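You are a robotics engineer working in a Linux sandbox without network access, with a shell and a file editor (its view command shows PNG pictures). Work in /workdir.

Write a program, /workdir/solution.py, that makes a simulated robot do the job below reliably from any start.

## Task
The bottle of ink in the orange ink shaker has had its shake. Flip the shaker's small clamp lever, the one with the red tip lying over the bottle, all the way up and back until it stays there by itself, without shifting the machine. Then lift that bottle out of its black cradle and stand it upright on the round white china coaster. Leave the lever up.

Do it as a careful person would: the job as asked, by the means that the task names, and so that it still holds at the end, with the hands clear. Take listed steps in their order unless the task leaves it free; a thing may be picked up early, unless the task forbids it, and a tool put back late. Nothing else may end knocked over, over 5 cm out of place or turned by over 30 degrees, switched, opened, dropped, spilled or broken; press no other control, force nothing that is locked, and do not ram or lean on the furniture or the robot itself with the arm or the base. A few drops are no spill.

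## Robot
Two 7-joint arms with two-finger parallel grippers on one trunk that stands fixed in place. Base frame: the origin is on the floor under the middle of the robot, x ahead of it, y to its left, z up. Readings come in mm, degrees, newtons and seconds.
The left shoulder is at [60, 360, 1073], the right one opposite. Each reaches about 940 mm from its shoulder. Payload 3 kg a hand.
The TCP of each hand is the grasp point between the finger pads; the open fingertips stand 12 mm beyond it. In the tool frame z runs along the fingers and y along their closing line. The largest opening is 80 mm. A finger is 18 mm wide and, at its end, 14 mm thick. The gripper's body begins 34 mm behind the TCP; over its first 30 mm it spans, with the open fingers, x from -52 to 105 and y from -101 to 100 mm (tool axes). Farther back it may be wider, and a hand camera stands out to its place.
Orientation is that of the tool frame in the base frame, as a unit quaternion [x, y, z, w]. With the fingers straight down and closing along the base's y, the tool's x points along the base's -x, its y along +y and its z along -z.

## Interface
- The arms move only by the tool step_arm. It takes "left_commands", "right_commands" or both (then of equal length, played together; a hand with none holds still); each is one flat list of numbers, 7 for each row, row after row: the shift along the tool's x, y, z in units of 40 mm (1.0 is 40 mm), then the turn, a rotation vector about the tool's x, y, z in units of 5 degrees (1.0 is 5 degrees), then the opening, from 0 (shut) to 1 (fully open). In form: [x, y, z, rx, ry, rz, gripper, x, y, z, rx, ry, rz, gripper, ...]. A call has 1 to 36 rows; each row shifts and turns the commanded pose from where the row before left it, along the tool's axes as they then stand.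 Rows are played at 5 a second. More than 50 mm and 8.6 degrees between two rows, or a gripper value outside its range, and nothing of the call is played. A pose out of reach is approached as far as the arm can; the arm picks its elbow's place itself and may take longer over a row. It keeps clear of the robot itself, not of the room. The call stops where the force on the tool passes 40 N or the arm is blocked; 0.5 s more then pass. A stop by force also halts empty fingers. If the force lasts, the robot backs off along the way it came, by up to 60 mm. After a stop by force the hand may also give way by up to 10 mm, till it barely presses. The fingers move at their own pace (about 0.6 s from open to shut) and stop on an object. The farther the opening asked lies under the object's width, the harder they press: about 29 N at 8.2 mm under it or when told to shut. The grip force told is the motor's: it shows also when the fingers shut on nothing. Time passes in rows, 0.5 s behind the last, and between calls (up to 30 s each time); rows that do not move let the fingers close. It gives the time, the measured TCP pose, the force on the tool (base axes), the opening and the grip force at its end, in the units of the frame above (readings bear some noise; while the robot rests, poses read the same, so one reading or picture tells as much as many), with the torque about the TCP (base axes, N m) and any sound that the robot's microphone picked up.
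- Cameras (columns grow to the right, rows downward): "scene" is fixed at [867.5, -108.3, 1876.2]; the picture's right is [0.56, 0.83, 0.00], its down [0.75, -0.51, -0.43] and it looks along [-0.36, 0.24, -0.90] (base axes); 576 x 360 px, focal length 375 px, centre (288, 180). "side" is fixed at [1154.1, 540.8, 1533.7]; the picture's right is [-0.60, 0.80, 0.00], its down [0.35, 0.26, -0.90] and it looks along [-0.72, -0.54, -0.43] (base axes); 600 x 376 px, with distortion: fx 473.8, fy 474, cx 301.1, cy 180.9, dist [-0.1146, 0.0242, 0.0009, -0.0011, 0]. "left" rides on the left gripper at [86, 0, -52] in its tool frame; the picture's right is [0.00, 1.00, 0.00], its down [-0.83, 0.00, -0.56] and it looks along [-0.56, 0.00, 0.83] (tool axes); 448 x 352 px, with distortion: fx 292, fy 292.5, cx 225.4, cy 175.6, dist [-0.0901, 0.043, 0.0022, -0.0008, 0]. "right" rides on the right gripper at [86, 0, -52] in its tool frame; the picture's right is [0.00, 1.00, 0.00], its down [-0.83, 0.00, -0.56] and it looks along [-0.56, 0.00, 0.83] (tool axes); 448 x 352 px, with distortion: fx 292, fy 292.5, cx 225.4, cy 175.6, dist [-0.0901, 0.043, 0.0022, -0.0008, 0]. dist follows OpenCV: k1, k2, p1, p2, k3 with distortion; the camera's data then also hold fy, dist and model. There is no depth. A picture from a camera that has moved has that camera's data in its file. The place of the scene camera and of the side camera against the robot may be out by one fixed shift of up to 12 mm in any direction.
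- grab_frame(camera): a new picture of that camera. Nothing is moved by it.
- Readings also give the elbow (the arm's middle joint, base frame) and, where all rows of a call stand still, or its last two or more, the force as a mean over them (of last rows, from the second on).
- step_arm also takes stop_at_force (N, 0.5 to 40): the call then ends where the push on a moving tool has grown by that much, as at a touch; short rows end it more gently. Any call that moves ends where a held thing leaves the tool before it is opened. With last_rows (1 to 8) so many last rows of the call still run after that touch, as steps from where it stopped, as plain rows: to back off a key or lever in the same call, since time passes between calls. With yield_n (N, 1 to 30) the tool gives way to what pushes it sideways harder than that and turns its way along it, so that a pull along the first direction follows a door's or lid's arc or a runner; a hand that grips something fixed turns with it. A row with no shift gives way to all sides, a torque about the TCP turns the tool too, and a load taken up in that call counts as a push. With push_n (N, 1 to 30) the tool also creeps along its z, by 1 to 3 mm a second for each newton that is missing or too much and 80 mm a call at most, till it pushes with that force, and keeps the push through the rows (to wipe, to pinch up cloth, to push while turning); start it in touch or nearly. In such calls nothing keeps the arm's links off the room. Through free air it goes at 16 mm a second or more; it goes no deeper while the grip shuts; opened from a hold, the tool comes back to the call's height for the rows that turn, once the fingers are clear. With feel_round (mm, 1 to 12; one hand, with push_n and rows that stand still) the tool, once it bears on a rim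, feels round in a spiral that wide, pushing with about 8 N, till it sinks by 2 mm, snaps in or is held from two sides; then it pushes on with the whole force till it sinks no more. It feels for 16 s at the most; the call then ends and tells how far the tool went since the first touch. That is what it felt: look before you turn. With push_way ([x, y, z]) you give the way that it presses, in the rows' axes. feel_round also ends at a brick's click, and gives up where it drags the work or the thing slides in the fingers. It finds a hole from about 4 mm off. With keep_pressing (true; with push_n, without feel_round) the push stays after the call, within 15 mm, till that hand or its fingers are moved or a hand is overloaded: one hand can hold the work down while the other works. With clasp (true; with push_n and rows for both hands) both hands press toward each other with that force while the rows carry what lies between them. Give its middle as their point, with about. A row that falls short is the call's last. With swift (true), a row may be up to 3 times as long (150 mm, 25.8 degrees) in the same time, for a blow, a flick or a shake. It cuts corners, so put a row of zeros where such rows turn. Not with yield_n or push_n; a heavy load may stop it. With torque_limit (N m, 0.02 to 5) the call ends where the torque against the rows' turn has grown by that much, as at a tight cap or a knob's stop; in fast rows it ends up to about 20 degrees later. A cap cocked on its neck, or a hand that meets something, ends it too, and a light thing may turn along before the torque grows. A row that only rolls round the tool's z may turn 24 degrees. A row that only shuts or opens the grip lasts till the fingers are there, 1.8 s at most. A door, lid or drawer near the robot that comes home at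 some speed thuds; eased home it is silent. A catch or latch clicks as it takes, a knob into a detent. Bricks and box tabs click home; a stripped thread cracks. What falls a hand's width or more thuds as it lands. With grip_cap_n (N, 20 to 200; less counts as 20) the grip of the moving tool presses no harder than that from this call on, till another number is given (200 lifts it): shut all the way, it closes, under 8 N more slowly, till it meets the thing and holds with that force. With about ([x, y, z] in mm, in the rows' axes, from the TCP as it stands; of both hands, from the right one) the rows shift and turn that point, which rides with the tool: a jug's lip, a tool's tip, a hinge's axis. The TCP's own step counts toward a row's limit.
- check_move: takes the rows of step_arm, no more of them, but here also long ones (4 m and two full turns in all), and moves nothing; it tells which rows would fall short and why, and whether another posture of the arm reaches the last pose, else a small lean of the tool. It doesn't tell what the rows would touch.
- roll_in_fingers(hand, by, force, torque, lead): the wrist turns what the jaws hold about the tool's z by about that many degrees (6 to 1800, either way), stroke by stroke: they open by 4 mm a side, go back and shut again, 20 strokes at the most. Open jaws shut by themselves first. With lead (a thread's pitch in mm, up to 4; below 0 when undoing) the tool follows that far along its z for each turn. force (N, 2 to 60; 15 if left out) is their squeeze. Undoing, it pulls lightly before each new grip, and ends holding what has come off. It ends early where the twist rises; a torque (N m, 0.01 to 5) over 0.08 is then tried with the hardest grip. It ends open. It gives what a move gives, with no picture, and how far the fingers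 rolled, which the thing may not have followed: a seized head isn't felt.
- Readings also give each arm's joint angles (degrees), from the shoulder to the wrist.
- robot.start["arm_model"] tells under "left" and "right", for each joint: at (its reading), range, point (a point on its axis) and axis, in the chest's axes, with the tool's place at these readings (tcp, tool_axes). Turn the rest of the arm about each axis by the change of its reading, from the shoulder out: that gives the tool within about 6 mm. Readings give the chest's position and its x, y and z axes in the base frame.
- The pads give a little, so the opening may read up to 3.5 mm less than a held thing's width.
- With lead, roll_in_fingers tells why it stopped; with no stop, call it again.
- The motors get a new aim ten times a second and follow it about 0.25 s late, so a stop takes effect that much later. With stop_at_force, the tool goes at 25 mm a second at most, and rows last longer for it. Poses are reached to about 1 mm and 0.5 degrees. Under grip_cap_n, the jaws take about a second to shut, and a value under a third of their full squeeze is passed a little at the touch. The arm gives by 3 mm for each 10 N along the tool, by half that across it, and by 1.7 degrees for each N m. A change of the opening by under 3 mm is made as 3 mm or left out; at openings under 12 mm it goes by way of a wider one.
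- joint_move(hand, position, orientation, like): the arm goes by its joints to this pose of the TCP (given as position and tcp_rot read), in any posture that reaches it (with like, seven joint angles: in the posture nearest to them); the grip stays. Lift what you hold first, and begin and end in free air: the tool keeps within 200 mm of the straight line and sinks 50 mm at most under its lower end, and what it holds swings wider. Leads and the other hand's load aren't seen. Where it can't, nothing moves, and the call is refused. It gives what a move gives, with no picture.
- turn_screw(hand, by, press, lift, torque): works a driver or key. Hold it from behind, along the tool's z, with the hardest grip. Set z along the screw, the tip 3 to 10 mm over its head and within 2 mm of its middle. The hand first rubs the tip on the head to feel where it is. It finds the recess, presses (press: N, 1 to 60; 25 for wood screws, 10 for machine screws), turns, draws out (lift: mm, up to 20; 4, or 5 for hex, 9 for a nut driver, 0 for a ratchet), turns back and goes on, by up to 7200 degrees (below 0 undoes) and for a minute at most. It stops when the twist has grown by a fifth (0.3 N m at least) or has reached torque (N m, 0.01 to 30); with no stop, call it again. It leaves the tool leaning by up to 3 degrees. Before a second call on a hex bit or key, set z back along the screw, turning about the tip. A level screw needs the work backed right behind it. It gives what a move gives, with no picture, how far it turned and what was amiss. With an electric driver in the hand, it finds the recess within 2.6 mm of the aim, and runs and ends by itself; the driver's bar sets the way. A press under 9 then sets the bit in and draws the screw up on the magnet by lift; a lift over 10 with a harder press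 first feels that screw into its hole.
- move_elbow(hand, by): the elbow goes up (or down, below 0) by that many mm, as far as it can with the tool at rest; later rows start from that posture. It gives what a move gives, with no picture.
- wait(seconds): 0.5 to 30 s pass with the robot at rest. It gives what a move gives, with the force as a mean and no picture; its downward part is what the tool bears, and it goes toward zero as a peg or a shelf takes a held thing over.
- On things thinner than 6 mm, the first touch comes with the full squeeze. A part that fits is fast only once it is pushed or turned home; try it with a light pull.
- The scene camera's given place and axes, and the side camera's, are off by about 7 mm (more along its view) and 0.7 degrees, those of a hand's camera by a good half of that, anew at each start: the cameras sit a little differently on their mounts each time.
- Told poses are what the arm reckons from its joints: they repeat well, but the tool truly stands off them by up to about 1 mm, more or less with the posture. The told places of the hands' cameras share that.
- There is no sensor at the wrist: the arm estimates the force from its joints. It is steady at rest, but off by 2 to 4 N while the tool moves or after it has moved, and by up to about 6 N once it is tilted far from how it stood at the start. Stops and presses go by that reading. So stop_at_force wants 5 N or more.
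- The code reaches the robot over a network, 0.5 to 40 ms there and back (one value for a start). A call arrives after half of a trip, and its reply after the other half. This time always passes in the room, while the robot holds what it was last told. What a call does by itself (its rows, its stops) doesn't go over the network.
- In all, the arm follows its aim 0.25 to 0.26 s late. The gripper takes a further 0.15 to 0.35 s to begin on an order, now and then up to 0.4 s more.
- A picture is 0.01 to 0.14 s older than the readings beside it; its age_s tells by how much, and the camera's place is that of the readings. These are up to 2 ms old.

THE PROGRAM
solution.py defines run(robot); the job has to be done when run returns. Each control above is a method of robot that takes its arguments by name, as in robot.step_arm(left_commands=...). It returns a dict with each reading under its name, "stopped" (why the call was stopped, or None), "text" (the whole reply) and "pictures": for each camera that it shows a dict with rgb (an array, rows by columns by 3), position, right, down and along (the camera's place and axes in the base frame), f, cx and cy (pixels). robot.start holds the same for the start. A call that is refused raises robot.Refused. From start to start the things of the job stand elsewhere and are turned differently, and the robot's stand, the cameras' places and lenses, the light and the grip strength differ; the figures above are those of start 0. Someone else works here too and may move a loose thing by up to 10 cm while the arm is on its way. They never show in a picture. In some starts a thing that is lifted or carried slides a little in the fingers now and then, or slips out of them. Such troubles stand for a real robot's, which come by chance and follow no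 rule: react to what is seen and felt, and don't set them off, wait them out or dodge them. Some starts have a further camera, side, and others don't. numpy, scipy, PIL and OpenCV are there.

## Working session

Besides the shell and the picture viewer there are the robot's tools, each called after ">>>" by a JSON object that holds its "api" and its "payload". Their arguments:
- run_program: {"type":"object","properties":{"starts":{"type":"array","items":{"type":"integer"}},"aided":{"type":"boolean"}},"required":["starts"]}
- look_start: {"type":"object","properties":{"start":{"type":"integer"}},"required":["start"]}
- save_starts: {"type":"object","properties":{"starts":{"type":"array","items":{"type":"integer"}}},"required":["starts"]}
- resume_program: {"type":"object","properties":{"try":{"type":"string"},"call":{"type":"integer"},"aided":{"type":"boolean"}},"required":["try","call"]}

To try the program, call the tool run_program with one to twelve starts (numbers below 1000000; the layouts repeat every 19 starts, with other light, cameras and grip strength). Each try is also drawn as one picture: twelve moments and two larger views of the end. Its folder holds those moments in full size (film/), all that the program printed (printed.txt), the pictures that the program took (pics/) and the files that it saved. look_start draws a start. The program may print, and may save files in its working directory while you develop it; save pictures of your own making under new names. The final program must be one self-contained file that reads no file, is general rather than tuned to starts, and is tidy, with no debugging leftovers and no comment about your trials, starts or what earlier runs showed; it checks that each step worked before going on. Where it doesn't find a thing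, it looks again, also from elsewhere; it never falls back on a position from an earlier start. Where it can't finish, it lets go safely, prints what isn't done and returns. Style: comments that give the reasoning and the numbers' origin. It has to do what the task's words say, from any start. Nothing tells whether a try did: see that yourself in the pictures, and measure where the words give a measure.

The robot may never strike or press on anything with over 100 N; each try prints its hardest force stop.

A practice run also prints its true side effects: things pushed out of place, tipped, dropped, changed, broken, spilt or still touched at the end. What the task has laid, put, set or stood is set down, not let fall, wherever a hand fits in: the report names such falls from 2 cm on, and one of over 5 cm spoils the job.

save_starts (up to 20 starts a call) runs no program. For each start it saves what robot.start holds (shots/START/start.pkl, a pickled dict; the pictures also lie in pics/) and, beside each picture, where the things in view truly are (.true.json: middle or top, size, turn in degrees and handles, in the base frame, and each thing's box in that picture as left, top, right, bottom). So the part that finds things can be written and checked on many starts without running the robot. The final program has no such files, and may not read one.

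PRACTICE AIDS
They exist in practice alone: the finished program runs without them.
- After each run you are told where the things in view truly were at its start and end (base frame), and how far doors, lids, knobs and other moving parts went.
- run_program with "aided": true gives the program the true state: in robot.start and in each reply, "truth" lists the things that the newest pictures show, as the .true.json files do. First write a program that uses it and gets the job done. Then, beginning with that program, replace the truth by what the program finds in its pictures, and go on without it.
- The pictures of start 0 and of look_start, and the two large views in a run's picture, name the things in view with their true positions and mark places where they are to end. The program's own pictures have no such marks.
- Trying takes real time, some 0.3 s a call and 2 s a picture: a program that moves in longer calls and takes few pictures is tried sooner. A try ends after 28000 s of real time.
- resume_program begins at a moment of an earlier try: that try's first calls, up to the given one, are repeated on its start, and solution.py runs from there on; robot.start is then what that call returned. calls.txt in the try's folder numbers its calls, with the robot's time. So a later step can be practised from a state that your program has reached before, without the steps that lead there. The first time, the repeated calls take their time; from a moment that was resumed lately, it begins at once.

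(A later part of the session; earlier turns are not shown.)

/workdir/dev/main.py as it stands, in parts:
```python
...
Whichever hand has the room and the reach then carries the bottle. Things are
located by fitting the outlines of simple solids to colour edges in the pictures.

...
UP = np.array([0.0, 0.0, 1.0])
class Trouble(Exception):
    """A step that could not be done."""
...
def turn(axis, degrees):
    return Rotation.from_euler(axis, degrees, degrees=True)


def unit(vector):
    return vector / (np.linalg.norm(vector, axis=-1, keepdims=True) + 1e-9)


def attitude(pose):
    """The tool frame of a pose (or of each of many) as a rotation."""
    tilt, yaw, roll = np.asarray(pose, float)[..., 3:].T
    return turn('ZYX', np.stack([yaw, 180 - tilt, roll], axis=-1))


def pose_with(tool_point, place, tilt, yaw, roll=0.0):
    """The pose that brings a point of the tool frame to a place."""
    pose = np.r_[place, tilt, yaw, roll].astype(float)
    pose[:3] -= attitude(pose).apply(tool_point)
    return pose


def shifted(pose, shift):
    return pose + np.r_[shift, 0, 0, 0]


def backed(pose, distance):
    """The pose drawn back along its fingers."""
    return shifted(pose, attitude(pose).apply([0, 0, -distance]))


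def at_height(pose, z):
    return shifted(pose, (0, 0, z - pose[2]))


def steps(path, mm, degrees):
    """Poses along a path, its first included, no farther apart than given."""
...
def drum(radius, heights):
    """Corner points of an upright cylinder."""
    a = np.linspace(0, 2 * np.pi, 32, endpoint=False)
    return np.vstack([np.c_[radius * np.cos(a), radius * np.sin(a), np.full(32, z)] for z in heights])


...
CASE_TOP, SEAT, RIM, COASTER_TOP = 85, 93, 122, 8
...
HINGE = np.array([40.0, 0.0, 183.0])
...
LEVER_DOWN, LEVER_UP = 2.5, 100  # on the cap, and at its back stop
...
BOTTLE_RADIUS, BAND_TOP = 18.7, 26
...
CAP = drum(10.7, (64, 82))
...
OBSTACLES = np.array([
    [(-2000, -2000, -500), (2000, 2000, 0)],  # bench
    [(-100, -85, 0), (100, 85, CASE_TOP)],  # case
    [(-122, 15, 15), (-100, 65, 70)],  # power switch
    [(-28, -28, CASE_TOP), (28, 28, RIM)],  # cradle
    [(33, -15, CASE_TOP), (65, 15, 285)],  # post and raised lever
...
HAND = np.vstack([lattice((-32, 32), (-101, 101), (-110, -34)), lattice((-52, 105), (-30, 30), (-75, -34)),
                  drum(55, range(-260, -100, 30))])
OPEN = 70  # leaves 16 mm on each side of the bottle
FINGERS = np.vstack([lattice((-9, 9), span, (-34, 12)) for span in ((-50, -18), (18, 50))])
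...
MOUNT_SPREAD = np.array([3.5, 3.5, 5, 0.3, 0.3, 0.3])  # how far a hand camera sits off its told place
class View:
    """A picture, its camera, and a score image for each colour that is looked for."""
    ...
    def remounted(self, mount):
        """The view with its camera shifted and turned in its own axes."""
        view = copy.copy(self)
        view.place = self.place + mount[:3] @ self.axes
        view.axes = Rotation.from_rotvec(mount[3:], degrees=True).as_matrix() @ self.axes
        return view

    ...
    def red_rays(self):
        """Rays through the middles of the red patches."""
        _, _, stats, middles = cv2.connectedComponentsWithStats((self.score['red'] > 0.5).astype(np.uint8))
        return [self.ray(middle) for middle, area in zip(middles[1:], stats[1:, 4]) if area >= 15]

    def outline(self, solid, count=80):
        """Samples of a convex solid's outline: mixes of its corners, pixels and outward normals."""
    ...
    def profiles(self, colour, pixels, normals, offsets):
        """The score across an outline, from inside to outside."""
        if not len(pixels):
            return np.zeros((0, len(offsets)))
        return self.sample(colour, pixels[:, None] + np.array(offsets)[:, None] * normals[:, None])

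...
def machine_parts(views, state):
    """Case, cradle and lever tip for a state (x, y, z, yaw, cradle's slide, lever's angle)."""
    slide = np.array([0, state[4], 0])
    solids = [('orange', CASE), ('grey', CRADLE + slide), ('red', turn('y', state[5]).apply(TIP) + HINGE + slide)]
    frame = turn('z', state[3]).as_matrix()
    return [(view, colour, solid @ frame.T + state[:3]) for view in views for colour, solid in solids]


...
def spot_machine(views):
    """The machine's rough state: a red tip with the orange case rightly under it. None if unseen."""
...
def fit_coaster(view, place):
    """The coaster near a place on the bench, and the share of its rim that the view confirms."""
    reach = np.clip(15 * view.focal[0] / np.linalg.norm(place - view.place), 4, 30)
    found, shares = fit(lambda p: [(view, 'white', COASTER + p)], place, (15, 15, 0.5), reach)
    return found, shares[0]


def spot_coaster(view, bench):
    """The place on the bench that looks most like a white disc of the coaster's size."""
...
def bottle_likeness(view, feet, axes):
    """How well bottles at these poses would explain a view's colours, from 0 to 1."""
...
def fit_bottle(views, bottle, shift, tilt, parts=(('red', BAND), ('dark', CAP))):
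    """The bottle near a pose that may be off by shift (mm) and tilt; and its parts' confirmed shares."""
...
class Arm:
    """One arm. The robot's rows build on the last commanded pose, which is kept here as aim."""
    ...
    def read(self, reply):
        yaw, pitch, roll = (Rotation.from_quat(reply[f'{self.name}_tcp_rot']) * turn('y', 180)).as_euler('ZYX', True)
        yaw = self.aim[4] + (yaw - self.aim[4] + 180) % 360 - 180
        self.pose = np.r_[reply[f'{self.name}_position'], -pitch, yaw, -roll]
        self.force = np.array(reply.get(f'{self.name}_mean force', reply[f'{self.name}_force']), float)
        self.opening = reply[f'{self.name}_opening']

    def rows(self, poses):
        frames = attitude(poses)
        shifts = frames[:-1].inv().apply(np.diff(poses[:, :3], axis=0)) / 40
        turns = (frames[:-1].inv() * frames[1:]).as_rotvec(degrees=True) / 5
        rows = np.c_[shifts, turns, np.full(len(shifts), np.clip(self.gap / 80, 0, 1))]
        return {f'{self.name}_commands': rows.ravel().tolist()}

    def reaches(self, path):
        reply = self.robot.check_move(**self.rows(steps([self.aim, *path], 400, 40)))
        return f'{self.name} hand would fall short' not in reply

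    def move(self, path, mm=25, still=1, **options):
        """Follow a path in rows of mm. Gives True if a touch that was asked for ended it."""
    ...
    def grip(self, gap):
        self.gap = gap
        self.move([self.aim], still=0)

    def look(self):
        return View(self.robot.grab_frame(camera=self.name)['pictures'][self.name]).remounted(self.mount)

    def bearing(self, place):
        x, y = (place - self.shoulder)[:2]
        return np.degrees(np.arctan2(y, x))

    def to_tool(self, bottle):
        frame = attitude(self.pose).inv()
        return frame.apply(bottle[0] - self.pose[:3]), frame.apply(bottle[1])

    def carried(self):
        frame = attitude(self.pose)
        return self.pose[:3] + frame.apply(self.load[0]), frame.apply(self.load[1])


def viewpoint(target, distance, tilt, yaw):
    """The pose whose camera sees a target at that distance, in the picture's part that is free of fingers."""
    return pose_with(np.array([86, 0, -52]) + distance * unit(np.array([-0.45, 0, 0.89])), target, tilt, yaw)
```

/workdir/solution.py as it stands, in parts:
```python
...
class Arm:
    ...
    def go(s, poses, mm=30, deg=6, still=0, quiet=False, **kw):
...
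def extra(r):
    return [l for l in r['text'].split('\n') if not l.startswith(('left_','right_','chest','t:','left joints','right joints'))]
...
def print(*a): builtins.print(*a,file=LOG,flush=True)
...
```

```bash
cd /workdir; cat > dev/job.py <<'E'


# ---------------------------------------------------------------- the job

GRIP_HEIGHT = 48  # TCP over the foot: the fingers just clear the cradle's rim, the palm the cap
LEAN = 35  # tilt of a hand on the upright bottle: less nears the raised lever, more the bench
CARRY_HEIGHT = RIM + 10 + 83  # the foot clears the cradle even if the bottle slips down to its cap
STAND_OFF = 110  # from this far behind a grasp the camera sees the whole bottle


class Job:
    def __init__(self, robot):
        self.robot = robot
        self.hand, self.other = Arm(robot, 'left'), Arm(robot, 'right')  # the leading arm, and the other
        self.fixed = {name: np.zeros(6) for name in robot.start['pictures'] if name not in ('left', 'right')}
        self.machine = None  # as in machine_parts
        self.coaster = None  # middle of its underside
        self.source = None  # the hand's pose where the held bottle was taken

    # ---- getting about

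    def at(self, point):
        return self.machine[:3] + turn('z', self.machine[3]).apply(point)

    def beside_machine(self, tool_point, point, tilt, yaw, roll=0):
        """A pose in the machine's frame, written for a leading left hand and mirrored for a right one."""
        side = self.hand.side
        mirror = np.array([1, side, 1])
        return pose_with(mirror * tool_point, self.at(mirror * point + (0, self.machine[4], 0)),
                         tilt, self.machine[3] + side * yaw, side * roll)

    def clearance(self, path, shape=HAND):
        """The least distance from a shape that rides on the tool along a path to the bench and machine."""
        poses = steps(path, 20, 8)
        points = np.einsum('nij,kj->nki', attitude(poses).as_matrix(), shape) + poses[:, None, :3]
        points = turn('z', -self.machine[3]).apply(points.reshape(-1, 3) - self.machine[:3])
        return min(np.linalg.norm(np.maximum(np.maximum(low - points, points - high), 0), axis=1).min()
                   for low, high in OBSTACLES)

    def route(self, start, goal):
        """A way over the bottle and the cradle, and over the raised lever too if that is in the way."""
        if self.machine is None or np.linalg.norm((goal - start)[:3]) < 30 and np.abs(goal - start)[3:].max() < 20:
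            return [goal]
        shape = np.vstack([HAND, FINGERS])
        needed = min(self.clearance([start], shape), self.clearance([goal], shape), 20) - 2
        for height in self.machine[2] + np.array([225, 340]):
            path = [at_height(start, max(start[2], height)), at_height(goal, max(goal[2], height)), goal]
            if self.clearance([start, *path], shape) >= needed:
                break
        return path

    def travel(self, arm, goal):
        """Go to a pose if the arm can; tell whether it did."""
        if np.allclose(goal, arm.aim, atol=0.5):
            return True
        path = self.route(arm.aim, goal)
        if not arm.reaches(path):
            return False
        arm.move(path)
        return True

    def park(self, arm):
        """High on the arm's own side, clear of the other arm, with the bench in view."""
        if not self.travel(arm, np.array([430, 400 * arm.side, 1280, 0, -30 * arm.side, 0.0])):
            raise Trouble(f'the {arm.name} hand cannot get clear')

    def lead_with(self, arm):
        if arm is not self.hand:
            self.hand, self.other = self.other, self.hand
        self.park(self.other)

    def looks(self, roam=True):
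        """Fresh views, one by one: from every camera as it stands, then from elsewhere with the free hands."""
        yield self.hand.look()
        yield self.other.look()
        for name, mount in self.fixed.items():
            yield View(self.robot.grab_frame(camera=name)['pictures'][name]).remounted(mount)
        for arm in (self.hand, self.other):
            if roam and arm.load is None and not arm.pressing:
                for x, y, yaw in ((450, 300, 0), (520, 80, -10), (620, 250, -45), (520, 520, 20)):
                    if self.travel(arm, np.array([x, y * arm.side, 1330, 0, yaw * arm.side, 0.0])):
                        yield arm.look()
                self.park(arm)

    # ---- the machine

    def find_machine(self):
        """Find the machine, and calibrate every camera on it."""
        pictures = self.robot.start['pictures']
        views = [View(picture) for picture in pictures.values()]
        more = self.looks()
        while (state := spot_machine(views[-5:])) is None:
            views.append(next(more, None))
            if views[-1] is None:
                raise Trouble('the ink shaker is nowhere to be seen')
        self.machine = state
        self.lead_with(self.hand if self.hand.side * state[1] >= 0 else self.other)

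        # An error in the camera's mount turns with the hand and the machine doesn't, so
        # views in unlike attitudes tell the two apart.
        self.survey(self.hand, (15, 15, 15, 3, 2, 1.5), [
            lambda: self.machine_view(380, 0, 0),
            lambda: self.machine_view(250, 20, -60),
            lambda: self.machine_view(250, 30, 25),
            self.lever_view])
        for name in self.fixed:
            view = View(pictures[name])
            self.fixed[name], _ = fit(lambda mount: machine_parts([view.remounted(mount)], self.machine),
                                      np.zeros(6), 2.5 * MOUNT_SPREAD)

    def machine_view(self, distance, tilt, yaw):
        return self.beside_machine(camera_aim(distance), (-10, 0, 120), tilt, yaw)

    def lever_view(self):
        """In front of the lowered lever, in the attitude that pushes it."""
        return self.beside_machine((0, 0, 0), (-100, 25, 205), 48, 0, 28)

    def survey(self, arm, spread, viewpoints):
        """Fit the machine's state and the arm's camera mount together, adding one view at a time."""
        views, guess, arm.mount = [], np.r_[self.machine, np.zeros(6)], np.zeros(6)
        found = guess
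        for viewpoint in viewpoints:
            if self.travel(arm, viewpoint()):
                views.append(arm.look())
                found, shares = fit(lambda p: machine_parts([view.remounted(p[6:]) for view in views], p[:6]),
                                    guess, np.r_[spread, MOUNT_SPREAD], 20, found)
                self.machine = found[:6]
        if len(views) < 2 or shares.reshape(-1, 3).mean(axis=1).min() < 0.4:
            raise Trouble('the close views do not agree on where the ink shaker is')
        arm.mount = found[6:]

    def measure_lever(self):
        """The lever's angle as the leading hand sees it now; None if it doesn't show."""
        view = self.hand.look()

        def tip(angle):
            return machine_parts([view], np.r_[self.machine[:5], angle])[2:]

        def contrast(angle):
            _, colour, solid = tip(angle)[0]
            return np.sum(view.profiles(colour, *view.outline(solid)[1:], (-5, 5)) @ (1, -1))

        def parts(p):
            return machine_parts([view], np.r_[self.machine[:4], p])[2:]

        (_, angle), shares = fit(parts, (self.machine[4], max(range(0, 108, 2), key=contrast)), (4, 4))
        return angle if shares[0] > 0.5 else None

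    def recheck_machine(self):
        """Follow any shift of the machine in the leading hand's view; give how far it went."""
        view = self.hand.look()
        state, shares = fit(lambda p: machine_parts([view], p), self.machine, (5, 5, 0.3, 2, 2, 0.5), 20)
        if shares[1] < 0.4:
            raise Trouble('the ink shaker is not where it was')
        shift = np.linalg.norm((state - self.machine)[:2])
        self.machine = state
        return shift

    # ---- the lever

    def hold_down(self):
        """Press on the case's front with the other hand: a stiff lever would tip the light machine back."""
        arm = self.other

        def finger(y, z):  # the lower edge of the shut fingertips, the hand lying off to its own side
            return self.beside_machine((9, 0, 12), (-62, -48 - y, CASE_TOP + z), 57, 90)

        arm.gap = 0
        if not self.travel(arm, finger(60, 50)):
            raise Trouble('no hand can reach to hold the machine')
        for force in (28, 22):  # as hard as stays under the robot's stop at 40 N
            arm.move([finger(0, 10)], mm=15)
            if not arm.move([finger(0, -10)], mm=2, still=0, stop_at_force=10):
                raise Trouble('the holding hand did not meet the case')
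            if arm.press(force):
                return
        raise Trouble('the holding hand could not press on the case')

    def under_tip(self, angle):
        """The shut fingers' upper corner under the red tip; the roll keeps the two arms apart."""
        return self.beside_machine((-8, 7, 12), HINGE + turn('y', angle).apply([-88, 0, -6]), 48, 0, 28)

    def push_lever(self, least):
        """Push along the arc to the angle least, and on till the back stop is felt. Gives the last angle."""
        arm, pushes, angle = self.hand, [], -10
        entry = self.beside_machine((-8, 7, 12), HINGE + (-122, 10, -21), 48, 0, 28)
        if not arm.reaches([entry, *map(self.under_tip, range(angle, 111, 10))]):
            raise Trouble('the lever is out of reach')
        arm.gap = 0
        arm.move([entry, self.under_tip(angle)], mm=8)
        for goal in [*(least - np.array([22, 12, 6, 3])), *np.arange(least, 114, 1.25)]:
            arc = np.linspace(angle, goal, int((goal - angle) / 3) + 2)[1:]
            arm.move([self.under_tip(a) for a in arc], mm=5, still=2)
            angle = goal
            pushes.append(-arm.force @ turn('ZY', [self.machine[3], angle]).apply(UP))
            # The hinge's friction is even to about 2 N along the arc; the stop adds 3 N a degree.
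            if angle >= least and (pushes[-1] > np.median(pushes[:4]) + 4 or pushes[-1] > 33):
                break
        arm.move([self.beside_machine((-8, 7, 12), (-20, 25, 285), 48, 0, 28)], mm=12)
        return angle

    def raise_lever(self):
        self.hold_down()
        if self.travel(self.hand, self.lever_view()) and self.recheck_machine() > 8:
            raise Trouble('the ink shaker has been moved')
        least = LEVER_UP - 2
        for _ in range(3):
            reached = self.push_lever(least)
            angle = self.measure_lever()  # with the finger off it, so it has to stay there by itself
            if angle is not None and angle > LEVER_UP - 3:
                self.machine[5] = LEVER_UP
                self.other.release()
                self.park(self.other)
                return
            if angle is not None and angle > 80:  # the arm's give took up the rest
                least = min(reached + LEVER_UP - angle, 110)
            self.travel(self.hand, self.lever_view())
        raise Trouble('the lever does not stay up')

    def check_lever(self):
        for arm in (self.hand, self.other):
            self.lead_with(arm)
            place = self.at(HINGE + (0, 0, 50))
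            if self.travel(arm, pose_with(camera_aim(300), place, 35, arm.bearing(place) / 2)):
                angle = self.measure_lever()
                if angle is not None and angle > LEVER_UP - 5:
                    return
        raise Trouble('the lever is not seen to be up')

    # ---- finding the coaster and the bottle

    def find_coaster(self, roam=True):
        """Take the coaster's place from the first view that confirms its rim; tell whether one did."""
        for view in self.looks(roam):
            guesses = [spot_coaster(view, self.machine[2])]
            if self.coaster is not None:  # with the bottle on or before it, it doesn't look like a plain disc
                guesses.append(self.coaster)
            place, share = max((fit_coaster(view, guess) for guess in guesses), key=lambda found: found[1])
            if share > 0.62:  # other pale things reach about 0.5
                self.coaster = place
                return True
        return False

    def seated(self):
        return self.at((0, self.machine[4], SEAT)), UP

    def in_cradle(self, bottle):
        return np.linalg.norm(bottle[0] - self.seated()[0]) < 12

    def on_coaster(self, bottle):
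        """Upright, with the whole foot on the coaster's flat."""
        offset = bottle[0] - self.coaster - COASTER_TOP * UP
        return bottle[1][2] > 0.98 and np.linalg.norm(offset[:2]) < 18 and abs(offset[2]) < 5

    def confirm_bottle(self, views, bottle):
        """The resting bottle near where it is expected, or None."""
        if self.in_cradle(bottle):  # the cradle hides the band, and leaves the bottle 4 mm of play
            found, shares = fit_bottle(views, bottle, (3, 3, 0.3), (0.5, 0.5, 0.5), [('dark', CAP)])
            return found if shares[0] > 0.5 else None
        found, shares = fit_bottle(views, bottle, (10, 10, 2), (3, 3, 15))
        return found if shares.min() > 0.25 and shares.mean() > 0.45 else None

    def spot_bottle(self, view):
        """The best reading of a red patch as the bottle, standing or lying on the bench or the case; or None."""
        feet, axes = [], []
        for ray, level, axis in itertools.product(view.red_rays(), (0, COASTER_TOP, CASE_TOP, RIM),
                                                  [UP, *drum(1, [0])]):
            height = self.machine[2] + level + (BAND_TOP / 2 if axis[2] else BOTTLE_RADIUS)
            middle = view.place + ray * (height - view.place[2]) / min(ray[2], -1e-3)
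            x, y, _ = np.abs(turn('z', -self.machine[3]).apply(middle - self.machine[:3]))
            on_case = x < 100 and y < 85
            if {0: not on_case, CASE_TOP: x < 125 and y < 110, RIM: max(x, y) < 55,
                    COASTER_TOP: np.linalg.norm((middle - self.coaster)[:2]) < 55}[level]:
                feet.append(middle - axis * BAND_TOP / 2)
                axes.append(axis)
        if not feet:
            return None
        likeness = bottle_likeness(view, np.array(feet), np.array(axes))
        best = np.argmax(likeness)
        return (feet[best], axes[best]) if likeness[best] > 0.2 else None

    def find_bottle(self, expected):
        """Confirm the bottle where it is expected, or else search for it."""
        bottle = self.confirm_bottle([self.hand.look()], expected)
        if bottle is not None:
            return bottle
        for view in self.looks():
            rough = self.spot_bottle(view)
            if rough is not None and (bottle := self.inspect_bottle(rough[0])) is not None:
                return bottle
        if (bottle := self.inspect_bottle(self.seated()[0])) is not None:
            return bottle
        raise Trouble('the bottle is nowhere to be seen')

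    def inspect_bottle(self, place):
        """Look closely at a place from two sides, for the bottle's exact pose; None if it isn't there."""
        arm = min((self.hand, self.other), key=lambda arm: np.linalg.norm(place - arm.shoulder))
        self.lead_with(arm)
        views = []
        for tilt, swing in ((10, 0), (25, 40), (25, -40), (35, 0)):
            pose = pose_with(camera_aim(330), place, tilt, arm.bearing(place) + swing)
            if len(views) < 2 and self.clearance([pose], np.vstack([HAND, FINGERS])) > 15 and self.travel(arm, pose):
                views.append(arm.look())
        for rough in [*map(self.spot_bottle, views), self.seated()] if views else []:
            if rough is not None and (bottle := self.confirm_bottle(views, rough)) is not None:
                return bottle
        return None

    def check_hold(self, arm):
        """Measure how the bottle sits in the fingers now; tell whether it could be made out."""
        if arm.opening < 10:
            arm.load = None
            return False
        view, (foot, axis), tcp = arm.look(), arm.carried(), arm.pose[:3]
        # Between two flat pads the bottle can only slide along itself and swing about their line.
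        swings = Rotation.from_rotvec(np.outer(range(-40, 41, 10), attitude(arm.pose).apply([0, 1, 0])), degrees=True)
        feet = np.vstack([tcp + swings.apply(foot - tcp - slide * axis) for slide in range(-6, 42, 3)])
        axes = np.tile(swings.apply(axis), (16, 1))
        best = np.argmax(bottle_likeness(view, feet, axes))
        bottle, shares = max((fit_bottle([view], guess, (4, 4, 6), (5, 5, 5))
                              for guess in ((foot, axis), (feet[best], axes[best]))), key=lambda found: found[1].sum())
        if shares.max() > 0.45:
            arm.load = arm.to_tool(bottle)
        return shares.max() > 0.45

    # ---- carrying the bottle

    def ranked(self, poses, ways, natural):
        """Poses whose way leaves the hand room, the roomy ones that point as the arm does first."""
        rated = [(self.clearance(ways(pose)), pose) for pose in poses if self.clearance([pose], FINGERS) > 0.5]
        rated = [(min(room, 20) - 0.15 * abs(pose[4] - natural), pose) for room, pose in rated if room > 6]
        return [pose for _, pose in sorted(rated, key=lambda item: -item[0])]

    def lifted(self, pose):
        return at_height(pose, max(self.machine[2] + CARRY_HEIGHT, pose[2]))

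    def grasps(self, arm, bottle):
        foot, axis = bottle
        if axis[2] > 0.7:
            natural = arm.bearing(foot)
            poses = [np.r_[foot + GRIP_HEIGHT * axis, LEAN, yaw, 0]
                     for yaw in self.machine[3] + np.arange(-180, 180, 10) if abs(yaw - natural) < 100]
        else:
            # A fallen bottle is taken from above, the camera toward its cap, and is stood up
            # by a quarter turn of the hand that brings the camera on top.
            natural = arm.bearing(foot) - 90 * arm.side
            heading = np.degrees(np.arctan2(-axis[1], -axis[0]))
            tilt = 20 - np.degrees(np.arcsin(axis[2]))
            poses = [np.r_[foot + 40 * axis + 2 * UP, tilt, heading + wind, 0] for wind in (-360, 0, 360)]
        return self.ranked(poses, lambda pose: [backed(pose, STAND_OFF), pose, self.lifted(pose)], natural)

    def placing(self, load, target, yaw):
        """The pose that stands the held bottle's foot on a target, as upright as the bench leaves room for."""
        foot, axis = load
        return pose_with(foot, target, min(np.degrees(np.arctan2(-axis[0], -axis[2])), LEAN + 5), yaw)

    def plan_placing(self, arm, load, before):
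        """A pose on the coaster that the arm reaches at the end of the path before, or None."""
        target = self.coaster + COASTER_TOP * UP
        natural = arm.bearing(target) - (180 * arm.side if self.placing(load, target, 0)[3] < 0 else 0)

        def way(pose):
            return [self.lifted(before[-1]), self.lifted(pose), pose, backed(pose, STAND_OFF)]

        poses = [self.placing(load, target, natural + swing) for swing in range(-90, 91, 10)]
        return next((pose for pose in self.ranked(poses, way, natural)[:8] if arm.reaches(before + way(pose))), None)

    def plan(self, bottle):
        """Lead with an arm that can both take the bottle and stand it on the coaster; give its grasp."""
        for arm in (self.hand, self.other):
            self.lead_with(arm)
            for grasp in self.grasps(arm, bottle)[:3]:
                path = self.route(arm.aim, backed(grasp, STAND_OFF)) + [grasp]
                frame = attitude(grasp).inv()
                load = frame.apply(bottle[0] - grasp[:3]), frame.apply(bottle[1])
                if arm.reaches(path) and self.plan_placing(arm, load, path) is not None:
                    return grasp
        raise Trouble('neither hand has the room and reach to bring the bottle to the coaster')

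    def take(self, bottle, fussy):
        """Grasp and lift the bottle; tell whether it is well held. If not, the hand ends empty and backed off."""
        grasp = self.plan(bottle)
        arm = self.hand
        arm.gap = OPEN
        self.travel(arm, backed(grasp, STAND_OFF))
        seen = self.confirm_bottle([arm.look()], bottle)
        if seen is None:
            return False
        grasp = shifted(grasp, seen[0] - bottle[0] + 44 * (seen[1] - bottle[1]))
        arm.move([backed(grasp, 50)], mm=15, still=0)
        if not arm.move([grasp], mm=5, stop_at_force=10):
            arm.grip(0)
        if abs(arm.opening - 2 * BOTTLE_RADIUS) > 4:
            self.let_go(arm)
            return False
        arm.load, self.source = arm.to_tool(seen), grasp
        foot, axis = arm.load
        arm.move([self.lifted(grasp)], mm=8)
        # After a slide of 6 mm a third of the pads has left the bottle's straight wall.
        firm = self.check_hold(arm) and np.linalg.norm(arm.load[0] - foot) < 6 and arm.load[1] @ axis > 0.985
        if arm.load is not None and arm.pose[2] > self.lifted(grasp)[2] - 5 and (firm or not fussy):
            return True
        self.put_back(arm)
        return False

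    def let_go(self, arm):
        arm.grip(OPEN)
        arm.load = None
        arm.move([backed(arm.aim, STAND_OFF)], mm=15)

    def put_back(self, arm):
        """Lower the bottle where it was taken, till it rests there, and let go."""
        if arm.load is not None:
            if np.linalg.norm((arm.aim - self.source)[:2]) > 10:
                arm.move([self.lifted(arm.aim), self.lifted(self.source)], mm=15)
            arm.move([at_height(arm.aim, self.source[2] - 3)], mm=2.5, still=0, stop_at_force=6)
        self.let_go(arm)

    def deliver(self):
        """Stand the held bottle on the coaster; give where it should be now, for whatever reason."""
        arm = self.hand
        for _ in range(4):
            last_seen = arm.carried()
            place = self.plan_placing(arm, arm.load, [arm.aim])
            if place is None:
                break
            arm.move([self.lifted(arm.aim), self.lifted(place)], mm=15)
            if arm.opening > 10:
                self.check_hold(arm)
            if arm.load is not None and arm.opening > 10 and self.land(arm, place[4]):
                last_seen = arm.carried()[0], UP
                self.let_go(arm)
                return last_seen
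            if arm.opening < 10:
                arm.load, arm.gap = None, OPEN
                arm.move([self.lifted(arm.aim)])
                return last_seen
            arm.move([self.lifted(arm.aim)], mm=15)
            if not self.find_coaster():
                break
        self.put_back(arm)
        return self.source[:3] - GRIP_HEIGHT * UP, UP

    def land(self, arm, yaw):
        """From above the coaster, lower the bottle till it rests on it; tell whether it does."""
        def place(height):
            return self.placing(arm.load, self.coaster + (COASTER_TOP + height) * UP, yaw)

        # With the foot 28 mm up, the camera sees the coaster's whole rim below the bottle.
        aimed = self.coaster
        arm.move([place(28)], mm=5, stop_at_force=10)
        self.check_hold(arm)
        if arm.load is None or not self.find_coaster(roam=False) or np.linalg.norm(self.coaster - aimed) > 15:
            return False
        arm.move([place(12)], mm=4, still=0, stop_at_force=10)
        if arm.opening < 10 or not arm.move([place(-8)], mm=1.5, still=0, stop_at_force=6):
            return False
        # A touch alone may be the hand's on something else: the foot has to be seen down as well.
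        self.check_hold(arm)
        if arm.load is None:
            return False
        self.find_coaster(roam=False)
        foot, axis = arm.carried()
        return axis[2] > 0.95 and self.on_coaster((foot, UP))

    def move_bottle(self):
        if not self.find_coaster():
            raise Trouble('the coaster is nowhere to be seen')
        expected = self.seated()
        if self.travel(self.hand, backed(np.r_[expected[0] + GRIP_HEIGHT * UP, LEAN, self.machine[3], 0], STAND_OFF)):
            self.recheck_machine()
            expected = self.seated()
        for attempt in range(7):
            bottle = self.find_bottle(expected)
            if self.find_coaster(roam=attempt == 0) and self.on_coaster(bottle):
                return
            if attempt < 6:
                expected = self.deliver() if self.take(bottle, fussy=attempt < 3) else bottle
        raise Trouble('the bottle does not stand on the coaster')

    def withdraw(self):
        """Set down what is held, stop pressing, and take both hands clear."""
        for arm in (self.hand, self.other):
            try:
                if arm.load is not None:
                    self.put_back(arm)
                arm.release()
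                self.park(arm)
            except (Trouble, self.robot.Refused) as trouble:
                print(f'The {arm.name} hand stays where it is: {trouble}')


def run(robot):
    job = Job(robot)
    todo = [('find the ink shaker', job.find_machine),
            ('raise the clamp lever', job.raise_lever),
            ('stand the bottle on the coaster', job.move_bottle),
            ('see that the lever is still up', job.check_lever)]
    try:
        while todo:
            todo[0][1]()
            del todo[0]
        print('The lever is up and the bottle stands on the coaster.')
    except (Trouble, robot.Refused) as trouble:
        print(f'Not done: {"; ".join(name for name, _ in todo)} ({trouble}).')
    job.withdraw()
E
python3 - <<'E'
s=open('/workdir/dev/main.py').read()
i=s.index('def viewpoint(')
s=s[:i]+'''def camera_aim(distance):
    """The point of the tool frame that the hand's camera sees at that distance, just clear of the fingers."""
    return np.array([86, 0, -52]) + distance * unit(np.array([-0.45, 0, 0.89]))
'''
s=s.replace('''    def look(self):
        return View(''','''    def press(self, force):
        """Press straight down and keep on; tell whether the force is there."""
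        way = attitude(self.aim).inv().apply(-UP).tolist()
        reply = self.robot.step_arm(**self.rows(np.array([self.aim] * 7)),
                                    push_n=force, push_way=way, keep_pressing=True)
        self.read(reply)
        self.aim, self.pressing = self.pose, True
        if reply['stopped'] or self.force[2] < 0.7 * force:
            self.release()
        return self.pressing

    def release(self):
        """End a press. The commanded pose lies some 20 mm under the tool, so go well up and take it anew."""
        if self.pressing:
            self.move([shifted(self.aim, 55 * UP)], mm=15, still=2)
            self.aim, self.pressing = self.pose, False

    def look(self):
        return View(''')
j=open('/workdir/dev/job.py').read()
j=j.replace('''        for name in self.fixed:
            view = View(pictures[name])''','''        self.survey(self.other, np.full(6, 0.1), [
            lambda: self.machine_view(380, 10, 35),
            lambda: self.machine_view(300, 35, 70)])
        for name in self.fixed:
            view = View(pictures[name])''')
open('/workdir/dev/main.py','w').write(s+j)
E
rm dev/job.py
cat > dev/tail.py <<'E'


# ======== development logging only
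import builtins, time as _time
np.set_printoptions(precision=1, suppress=True, linewidth=220)
_LOG = open('log.txt', 'w')
def log(*a): builtins.print(*a, file=_LOG, flush=True)
_T = {}
class _Spy:
    def __init__(s, robot): s._r = robot; s.start = robot.start; s.Refused = robot.Refused; s.n = 0; s.see(robot.start)
    def see(s, r):
        for t in r.get('truth') or []: _T[t['name']] = t
    def __getattr__(s, name):
        def call(**kw):
            r = getattr(s._r, name)(**kw); s.n += 1; s.see(r)
            if name == 'check_move':
                if 'would fall' in r['text']: log(s.n, '   check', r['text'][:170])
            elif name == 'grab_frame': log(s.n, '   pic', kw['camera'])
            else:
                h = 'left' if 'left_commands' in kw or kw.get('hand') == 'left' else 'right'
                b = _T.get('red ink bottle'); tr = ''
                if b: tr = 'B %s t%s L%s' % (np.array(b['centre']) - (r[h + '_position'] if 10 < r[h + '_opening'] < 45 else 0), b['tilt'], _T.get('ink shaker clamp', {}).get('now'))
                log(s.n, 't%.1f' % r['t'], h[0], len(kw.get(h + '_commands', [])) // 7, np.array(r[h + '_position']), 'F', np.array(r.get(h + '_mean force', r[h + '_force'])), 'o', r[h + '_opening'], tr, (r['stopped'] or '')[:75], 'SHORT' if 'out of reach' in r['text'] else '', [l for l in r['text'].split('\n') if 'sound' in l or 'heard' in l] or '')
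            return r
        return call
def _short(v):
    if isinstance(v, (tuple, list)): return '(' + ', '.join(_short(x) for x in v) + ')'
    if isinstance(v, np.ndarray): return np.array2string(v, precision=2)
    if isinstance(v, float): return '%.2f' % v
    return str(v)
def _wrap(owner, name, extra=None):
    f = owner[name] if isinstance(owner, dict) else getattr(owner, name)
    def g(*a, **k):
        r = f(*a, **k); log('  >', name, _short(r), _short(extra(*a)) if extra else ''); return r
    if isinstance(owner, dict): owner[name] = g
    else: setattr(owner, name, g)
_fit = fit
def fit(*a, **k):
    r = _fit(*a, **k); _T['shares'] = r[1]; return r
_wrap(globals(), 'spot_machine'); _wrap(globals(), 'fit_bottle'); _wrap(globals(), 'fit_coaster')
_wrap(Job, 'survey', lambda s, arm, *a: (s.machine, arm.mount, _T['shares']))
_wrap(Job, 'recheck_machine', lambda s: (s.machine, _T['shares']))
_wrap(Job, 'measure_lever', lambda s: _T['shares'])
_wrap(Job, 'check_hold', lambda s, arm: arm.load)
for _n in ('plan', 'plan_placing', 'push_lever', 'take', 'land', 'deliver', 'find_bottle', 'spot_bottle', 'put_back'): _wrap(Job, _n)
_run = run
def run(robot):
    _run(_Spy(robot))
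E
cat dev/main.py dev/tail.py > solution.py; python3 -c "import ast;ast.parse(open('solution.py').read())"; python3 -m pyflakes dev/main.py 2>&1 | head; wc -l dev/main.py; python3 - <<'E'
import sys; sys.path.insert(0,'/workdir/dev')
from main import *
p=np.array([1,2,3,48,-20,28.]); R=attitude(p)
y,pi,r=(R*turn('y',180)).as_euler('ZYX',True); print(-pi,y,-r)
print((R.inv()*Rotation.from_euler('z',-20,degrees=True)*Rotation.from_euler('y',132,degrees=True)*Rotation.from_euler('x',28,degrees=True)).magnitude(), len(HAND), len(FINGERS))
E
```

```text
python3.13: No module named pyflakes
952 dev/main.py
48.00000000000001 -20.000000000000004 27.99999999999999
1.1443916996305596e-16 1110 120
```

>>> {"api": "run_program", "payload": {"starts": [19,36], "aided": true}}

```text
start 19: the program ran to its end; ended at 111 s after 84 calls; force stops 0; side effects: none; picture: runs/010_start19/film.png
truly, at the start (base frame, mm): ink shaker clamp middle [718.0, 130.0, 1065.0], turned to -2.5 degrees (shut -100.0, open 0.0); red ink bottle middle [736.0, 130.0, 1014.0], turned 90.0 degrees; china coaster middle [703.0, -87.0, 884.0], turned 110.0 degrees; ink shaker cradle middle [749.0, 130.0, 992.0], slid to -0.0 (shut -6.0, open 6.0); ink shaker power switch middle [621.0, 170.0, 923.0], turned to 0.0 degrees (shut 0.0, open 90.0); blue brayer middle [728.0, -310.0, 900.0], turned -90.0 degrees; ink shaker middle [736.0, 130.0, 922.0], turned -90.0 degrees
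truly, at the end (base frame, mm): ink shaker clamp middle [786.0, 130.0, 1120.0], turned to -100.0 degrees (shut -100.0, open 0.0); red ink bottle middle [706.0, -89.0, 929.0], turned 55.0 degrees; china coaster middle [703.0, -87.0, 884.0], turned 110.0 degrees
truly, parts that move: ink shaker clamp turns from -100 (shut) to 0 (open) degrees: -2.5 at the start, -100 to -2.5 on the way, -100 at the end; ink shaker cradle slides from -6 (shut) to 6 (open) mm: -0 at the start, -0.2 to 0.1 on the way, 0 at the end; ink shaker power switch turns from 0 (shut) to 90 (open) degrees: 0 at the start, 0 to 0 on the way, 0 at the end; inking bench left drawer slides from 0 (shut) to 360 (open) mm: 0 at the start, 0 to 0 on the way, 0 at the end; blue brayer roller turns from 0 (shut) to 360 (open) degrees: -0.6 at the start, -0.6 to -0.6 on the way, -0.6 at the end; red brayer roller turns from 0 (shut) to 360 (open) degrees: -0.6 at the start, -0.6 to -0.6 on the way, -0.6 at the end
The lever is up and the bottle stands on the coaster.

start 36: the program ran to its end; ended at 97 s after 64 calls; force stops 0; side effects: none; picture: runs/010_start36/film.png
truly, at the start (base frame, mm): ink shaker clamp middle [768.0, 80.0, 1065.0], turned to -2.5 degrees (shut -100.0, open 0.0); red ink bottle middle [786.0, 80.0, 1014.0], turned 90.0 degrees; china coaster middle [748.0, -78.0, 884.0], turned 103.0 degrees
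truly, at the end (base frame, mm): ink shaker clamp middle [837.0, 80.0, 1120.0], turned to -100.0 degrees (shut -100.0, open 0.0); red ink bottle middle [787.0, 80.0, 1014.0], turned 90.0 degrees; china coaster middle [748.0, -78.0, 884.0], turned 103.0 degrees
truly, parts that move: ink shaker clamp turns from -100 (shut) to 0 (open) degrees: -2.5 at the start, -100 to -2.5 on the way, -100 at the end; ink shaker cradle slides from -6 (shut) to 6 (open) mm: -0 at the start, -0 to 1 on the way, 0 at the end; ink shaker power switch turns from 0 (shut) to 90 (open) degrees: 0 at the start, 0 to 0 on the way, 0 at the end; inking bench left drawer slides from 0 (shut) to 360 (open) mm: 0 at the start, 0 to 0 on the way, 0 at the end; blue brayer roller turns from 0 (shut) to 360 (open) degrees: -0.6 at the start, -0.6 to -0.6 on the way, -0.6 at the end
Not done: stand the bottle on the coaster; see that the lever is still up (neither hand has the room and reach to bring the bottle to the coaster).
```

```bash
cd /workdir; cut -c1-210 runs/010_start19/log.txt; echo; grep -n ">\|check" runs/010_start36/log.txt | cut -c1-230
```

```text
  > spot_machine [736.04 130.35 879.56   0.33   0.3    2.6 ] 
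2 t3.7 r 14 [ 429.7 -399.8 1279.9] F [0.  0.3 0.7] o 80.1 B [ 736.  130. 1014.] t0 L-2.5   
4 t6.3 l 10 [ 640.5  129.4 1286. ] F [-0.7 -1.   0.5] o 80.1 B [ 736.  130. 1014.] t0 L-2.5   
5    pic left
7 t10.3 l 17 [ 681.4  203.1 1149. ] F [-0.8 -0.7 -0.2] o 80.1 B [ 736.  130. 1014.] t0 L-2.5   
8    pic left
10 t14.7 l 19 [ 625.9   82.2 1134. ] F [ 0.5  0.2 -0.4] o 80.1 B [ 736.  130. 1014.] t0 L-2.5   
11    pic left
13 t18.6 l 15 [ 636.3  154.4 1087.2] F [-0.3 -0.3  0.6] o 80.1 B [ 736.  130. 1014.] t0 L-2.5   
14    pic left
  > survey None ([735.71 130.67 879.22   0.26  -0.18   3.06], [-0.46  0.17 -1.98  0.4  -0.13  0.02], [0.72 0.84 0.45 0.54 0.69 0.97 0.51 0.59 0.9  0.33 0.66 0.86])
16 t23.9 r 23 [ 616.2   52.3 1267.1] F [ 0.  -0.2 -0.1] o 80.1 B [ 736.  130. 1014.] t0 L-2.5   
17    pic right
19 t27.3 r 14 [ 670.3  -24.  1148. ] F [0.1 0.4 0.4] o 80.1 B [ 736.  130. 1014.] t0 L-2.5   
20    pic right
  > survey None ([735.71 130.67 879.22   0.25  -0.17   3.06], [ 1.84  0.95 -2.74  0.15 -0.01 -0.01], [0.39 0.41 0.96 0.69 0.61 1.  ])
22 t31.4 r 13 [ 673.7   16.5 1028.3] F [-0.6 -0.1 -0.3] o 0.0 B [ 736.  130. 1014.] t0 L-2.5   
23 t33.1 r 6 [673.6  77.1 988.4] F [-0.6 -0.4  0.3] o 0.0 B [ 736.  130. 1014.] t0 L-2.5   
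24 t35.5 r 10 [673.5  77.  979.1] F [-0.6 -1.1  1. ] o 0.0 B [ 736.  130. 1014.] t0 L-2.5 stopped in row 9 (right hand): the force on the tool changed by as much as   
25 t37.2 r 6 [674.9  76.9 979. ] F [-0.4 -1.  23.2] o 0.0 B [ 736.  130. 1014.] t0 L-2.5   
27 t38.1 l 2 [ 636.2  154.2 1085.2] F [-0.9 -0.3 -1.1] o 80.1 B [ 736.  130. 1014.] t0 L-2.5   
28    pic left
  > recheck_machine 0.41 ([735.99 130.98 879.18   0.28  -0.33   3.15], [0.25 0.61 0.85])
30 t41.1 l 12 [ 674.7  130.1 1044.6] F [-1.  -0.7 -1.3] o 0.0 B [ 736.  130. 1014.] t0 L-2.5   
31 t47.8 l 31 [ 728.9  127.7 1151.9] F [-14.8  -0.4  -4.7] o 0.0 B [ 736.  130. 1014.] t0 L-73.5   
32 t49.5 l 6 [ 743.2  127.1 1156.9] F [-15.6  -2.   -1.9] o 0.0 B [ 736.  130. 1014.] t0 L-83.0   
33 t51.0 l 5 [ 752.7  127.2 1158.2] F [-14.9   0.3  -1.6] o 0.0 B [ 736.  130. 1014.] t0 L-88.9   
34 t52.4 l 4 [ 757.1  127.3 1158.5] F [-15.1   0.3   0.6] o 0.0 B [ 736.  130. 1014.] t0 L-91.8   
35 t53.7 l 4 [ 761.6  127.4 1158.5] F [-15.9  -0.7  -0.3] o 0.0 B [ 736.  131. 1014.] t0 L-94.6   
36 t54.8 l 3 [ 763.6  127.3 1158.3] F [-16.1  -0.5  -1.8] o 0.0 B [ 736.  130. 1014.] t0 L-95.9   
37 t55.9 l 3 [ 765.7  127.1 1158.1] F [-16.   -0.4  -1.2] o 0.0 B [ 736.  130. 1014.] t0 L-97.2   
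38 t57.0 l 3 [ 767.5  127.5 1158.2] F [-14.2  -0.9  -0.9] o 0.0 B [ 736.  131. 1014.] t0 L-98.2   
39 t58.2 l 3 [ 769.1  127.3 1158. ] F [-15.   -0.6  -0.8] o 0.0 B [ 736.  130. 1014.] t0 L-99.3   
40 t59.3 l 3 [ 770.6  127.3 1157.6] F [-16.6  -0.3  -0.4] o 0.0 B [ 736.  130. 1014.] t0 L-100.0   
41 t60.4 l 3 [ 771.4  127.5 1158.6] F [-20.6  -0.2   2.9] o 0.0 B [ 736.  130. 1014.] t0 L-100.0   
42 t63.3 l 8 [ 700.   154.6 1167.5] F [ 1.2 -0.8 -0.8] o 0.0 B [ 736.  130. 1014.] t0 L-100.0   
  > push_lever 105.50 
43    pic left
  > measure_lever 97.72 [1.]
44 t65.0 r 6 [ 673.6   76.8 1019.7] F [-0.3 -0.3 -1.5] o 0.0 B [ 736.  130. 1014.] t0 L-100.0   
46 t71.4 r 29 [ 431.6 -398.7 1281.9] F [-0.5 -0.7  0.9] o 0.0 B [ 736.  130. 1014.] t0 L-100.0   
47    pic left
  > fit_coaster ([992.17 131.44 879.18], 0.44) 
48    pic right
  > fit_coaster ([701.87 -83.26 879.21], 1.00) 
50 t74.8 l 10 [ 673.7  130.  1110.1] F [ 0.8 -0.4 -0.5] o 0.0 B [ 736.  130. 1014.] t0 L-100.0   
51    pic left
  > recheck_machine 0.63 ([735.71 130.4  879.18   0.14  -0.25 100.  ], [0.62 0.72 0.28])
52    pic left
  > fit_bottle (([737.79 130.1  972.24], [ 0. -0.  1.]), [0.69]) 
  > find_bottle ([737.79 130.1  972.24], [ 0. -0.  1.]) 
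53    pic left
  > fit_coaster ([921.25 131.67 879.17], 0.53) 
  > fit_coaster ([701.87 -83.26 879.21], 0.00) 
54    pic right
  > fit_coaster ([702.2  -83.03 879.2 ], 1.00) 
  > fit_coaster ([702.13 -83.06 879.24], 1.00) 
  > plan_placing [702.2  -83.03 935.2   35.04 -34.6    0.  ] 
  > plan [ 737.83  130.1  1020.24   35.      0.14    0.  ] 
58 t76.5 l 2 [ 674.8  129.8 1110. ] F [ 0.  -0.9 -0.6] o 70.3 B [ 736.  130. 1014.] t0 L-100.0   
59    pic left
  > fit_bottle (([737.51 130.14 972.24], [0. 0. 1.]), [0.72]) 
60 t77.9 l 4 [ 709.1  130.3 1061.8] F [-1.3 -1.6  1. ] o 70.3 B [ 736.  130. 1014.] t0 L-100.0   
61 t80.6 l 11 [ 737.8  130.1 1021.2] F [-1.3 -1.   1.9] o 70.3 B [ 737.  130. 1014.] t0 L-100.0   
62 t82.2 l 1 [ 737.4  129.9 1021.1] F [-1.1 -1.1  2.1] o 36.8 B [-0.4  1.1 -7.1] t0 L-100.0   
63 t85.0 l 11 [ 737.1  130.4 1094.2] F [ 0.7 -1.6 -0.9] o 36.8 B [-0.1  0.6 -7.2] t0 L-100.0   
64    pic left
  > fit_bottle (([ 732.26  130.96 1045.62], [0.14 0.01 0.99]), [0.69 0.  ]) 
  > fit_bottle (([ 732.21  130.96 1045.68], [0.14 0.01 0.99]), [0.68 0.  ]) 
  > check_hold True ([31.7   0.64 37.12], [-0.68  0.01 -0.73])
  > take True 
  > plan_placing [702.19 -83.8  936.02  40.   -34.6    0.  ] 
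66 t89.0 l 17 [ 700.9  -83.9 1092.9] F [-0.6 -1.5 -1.1] o 36.8 B [ 1.1  0.9 -7.9] t5 L-100.0   
67    pic left
  > fit_bottle (([ 701.03  -83.39 1043.81], [ 0.05 -0.04  1.  ]), [0.79 0.  ]) 
  > fit_bottle (([ 702.04  -84.05 1043.74], [ 0.03 -0.02  1.  ]), [0.72 0.  ]) 
  > check_hold True ([31.77  0.24 37.42], [-0.69  0.   -0.72])
68 t95.0 l 27 [701.  -83.4 963.8] F [-0.2  0.2 -0.1] o 36.8 B [ 1.   0.4 -7.8] t5 L-100.0   
69    pic left
  > fit_bottle (([700.93 -82.09 914.84], [ 0.05 -0.05  1.  ]), [0.8 0. ]) 
  > fit_bottle (([701.75 -82.74 914.76], [ 0.04 -0.03  1.  ]), [0.79 0.  ]) 
  > check_hold True ([32.17  0.78 36.92], [-0.7  -0.   -0.72])
70    pic left
  > fit_coaster ([702.16 -86.28 879.83], 0.68) 
  > fit_coaster ([702.13 -86.26 879.86], 0.68) 
71 t96.6 l 5 [701.9 -87.1 948.9] F [-1.5 -1.6 -1.9] o 36.8 B [ 0.1  1.1 -6.9] t5 L-100.0   
72 t99.5 l 14 [701.2 -87.  937.8] F [ 0.  -0.5  0.1] o 36.8 B [ 0.8  1.  -6.8] t5 L-100.0 stopped in row 12 (left hand): the force on the tool changed by as much as   
73    pic left
  > fit_bottle (([701.48 -86.11 888.73], [ 0.05 -0.04  1.  ]), [0.8 0. ]) 
  > fit_bottle (([702.82 -87.03 888.54], [ 0.03 -0.02  1.  ]), [0.78 0.  ]) 
  > check_hold True ([31.84  0.63 37.35], [-0.69  0.   -0.72])
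74    pic left
  > fit_coaster ([823.3  -76.14 879.23], 0.31) 
  > fit_coaster ([706.42 -88.79 879.87], 0.38) 
75    pic right
  > fit_coaster ([750.41  40.95 879.17], 0.21) 
  > fit_coaster ([701.63 -84.71 879.84], 0.70) 
  > land True 
76 t100.8 l 1 [701.2 -87.  937.7] F [ 0.1 -0.7  0.1] o 69.6 B [706. -89. 929.] t0 L-100.0   
77 t103.1 l 9 [ 643.4  -46.9 1021.8] F [-0.5  0.1  0. ] o 69.6 B [706. -89. 929.] t0 L-100.0   
  > deliver ([701.48 -86.11 888.73], [0. 0. 1.]) 
78    pic left
  > fit_bottle (([704.64 -88.71 888.28], [ 0.01 -0.01  1.  ]), [0.64 1.  ]) 
  > find_bottle ([704.64 -88.71 888.28], [ 0.01 -0.01  1.  ]) 
79    pic left
  > fit_coaster ([ 825.76 -168.17  879.16], 0.29) 
  > fit_coaster ([701.57 -86.23 879.93], 0.80) 
81 t107.2 l 17 [ 615.7  155.8 1260.9] F [-0.5 -1.1 -0. ] o 69.6 B [706. -89. 929.] t0 L-100.0   
82    pic left
  > measure_lever 99.95 [1.]
84 t110.9 l 16 [ 432.2  399.7 1281.1] F [-0.2 -0.5 -0.6] o 69.6 B [706. -89. 929.] t0 L-100.0   

1:  > spot_machine [779.87  77.79 876.57  -0.23   0.35   2.52] 
3:3    check left hand would fall short: row 2, 3 (row 2: the arm is stretched; short by 13.0 mm and 0.0 degrees; no clear posture reaches the last pose from here; it does with the to
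10:  > survey None ([786.33  80.17 879.49  -0.    -0.07   3.74], [ -0.91  -0.52 -12.83   0.28   0.06  -0.17], [0.48 0.72 1.   0.41 0.54 0.91 0.28 0.56 0.89])
15:  > survey None ([786.33  80.17 879.48   0.    -0.07   3.73], [ 3.74  1.77 -9.16 -0.03 -0.08 -0.02], [0.35 0.51 0.95 0.74 0.56 1.  ])
22:  > recheck_machine 1.03 ([787.36  80.16 879.47  -0.05  -0.02   3.79], [0.12 0.62 0.85])
35:  > push_lever 104.25 
37:  > measure_lever 96.76 [0.93]
46:  > push_lever 107.49 
48:  > measure_lever 97.18 [0.8]
52:  > fit_coaster ([1038.26   80.07  879.48], 0.45) 
54:  > fit_coaster ([751.2  -77.17 879.48], 1.00) 
57:  > recheck_machine 0.17 ([787.44  80.   879.53   0.2    0.09  99.99], [0.45 0.71 0.45])
59:  > fit_bottle (([791.36  80.   972.63], [0. 0. 1.]), [0.82]) 
60:  > find_bottle ([791.36  80.   972.63], [0. 0. 1.]) 
62:  > fit_coaster ([981.3   81.29 879.52], 0.55) 
63:  > fit_coaster ([746.92 -81.48 879.48], 0.33) 
65:  > fit_coaster ([751.17 -77.15 879.54], 1.00) 
66:  > fit_coaster ([751.19 -77.13 879.5 ], 1.00) 
```

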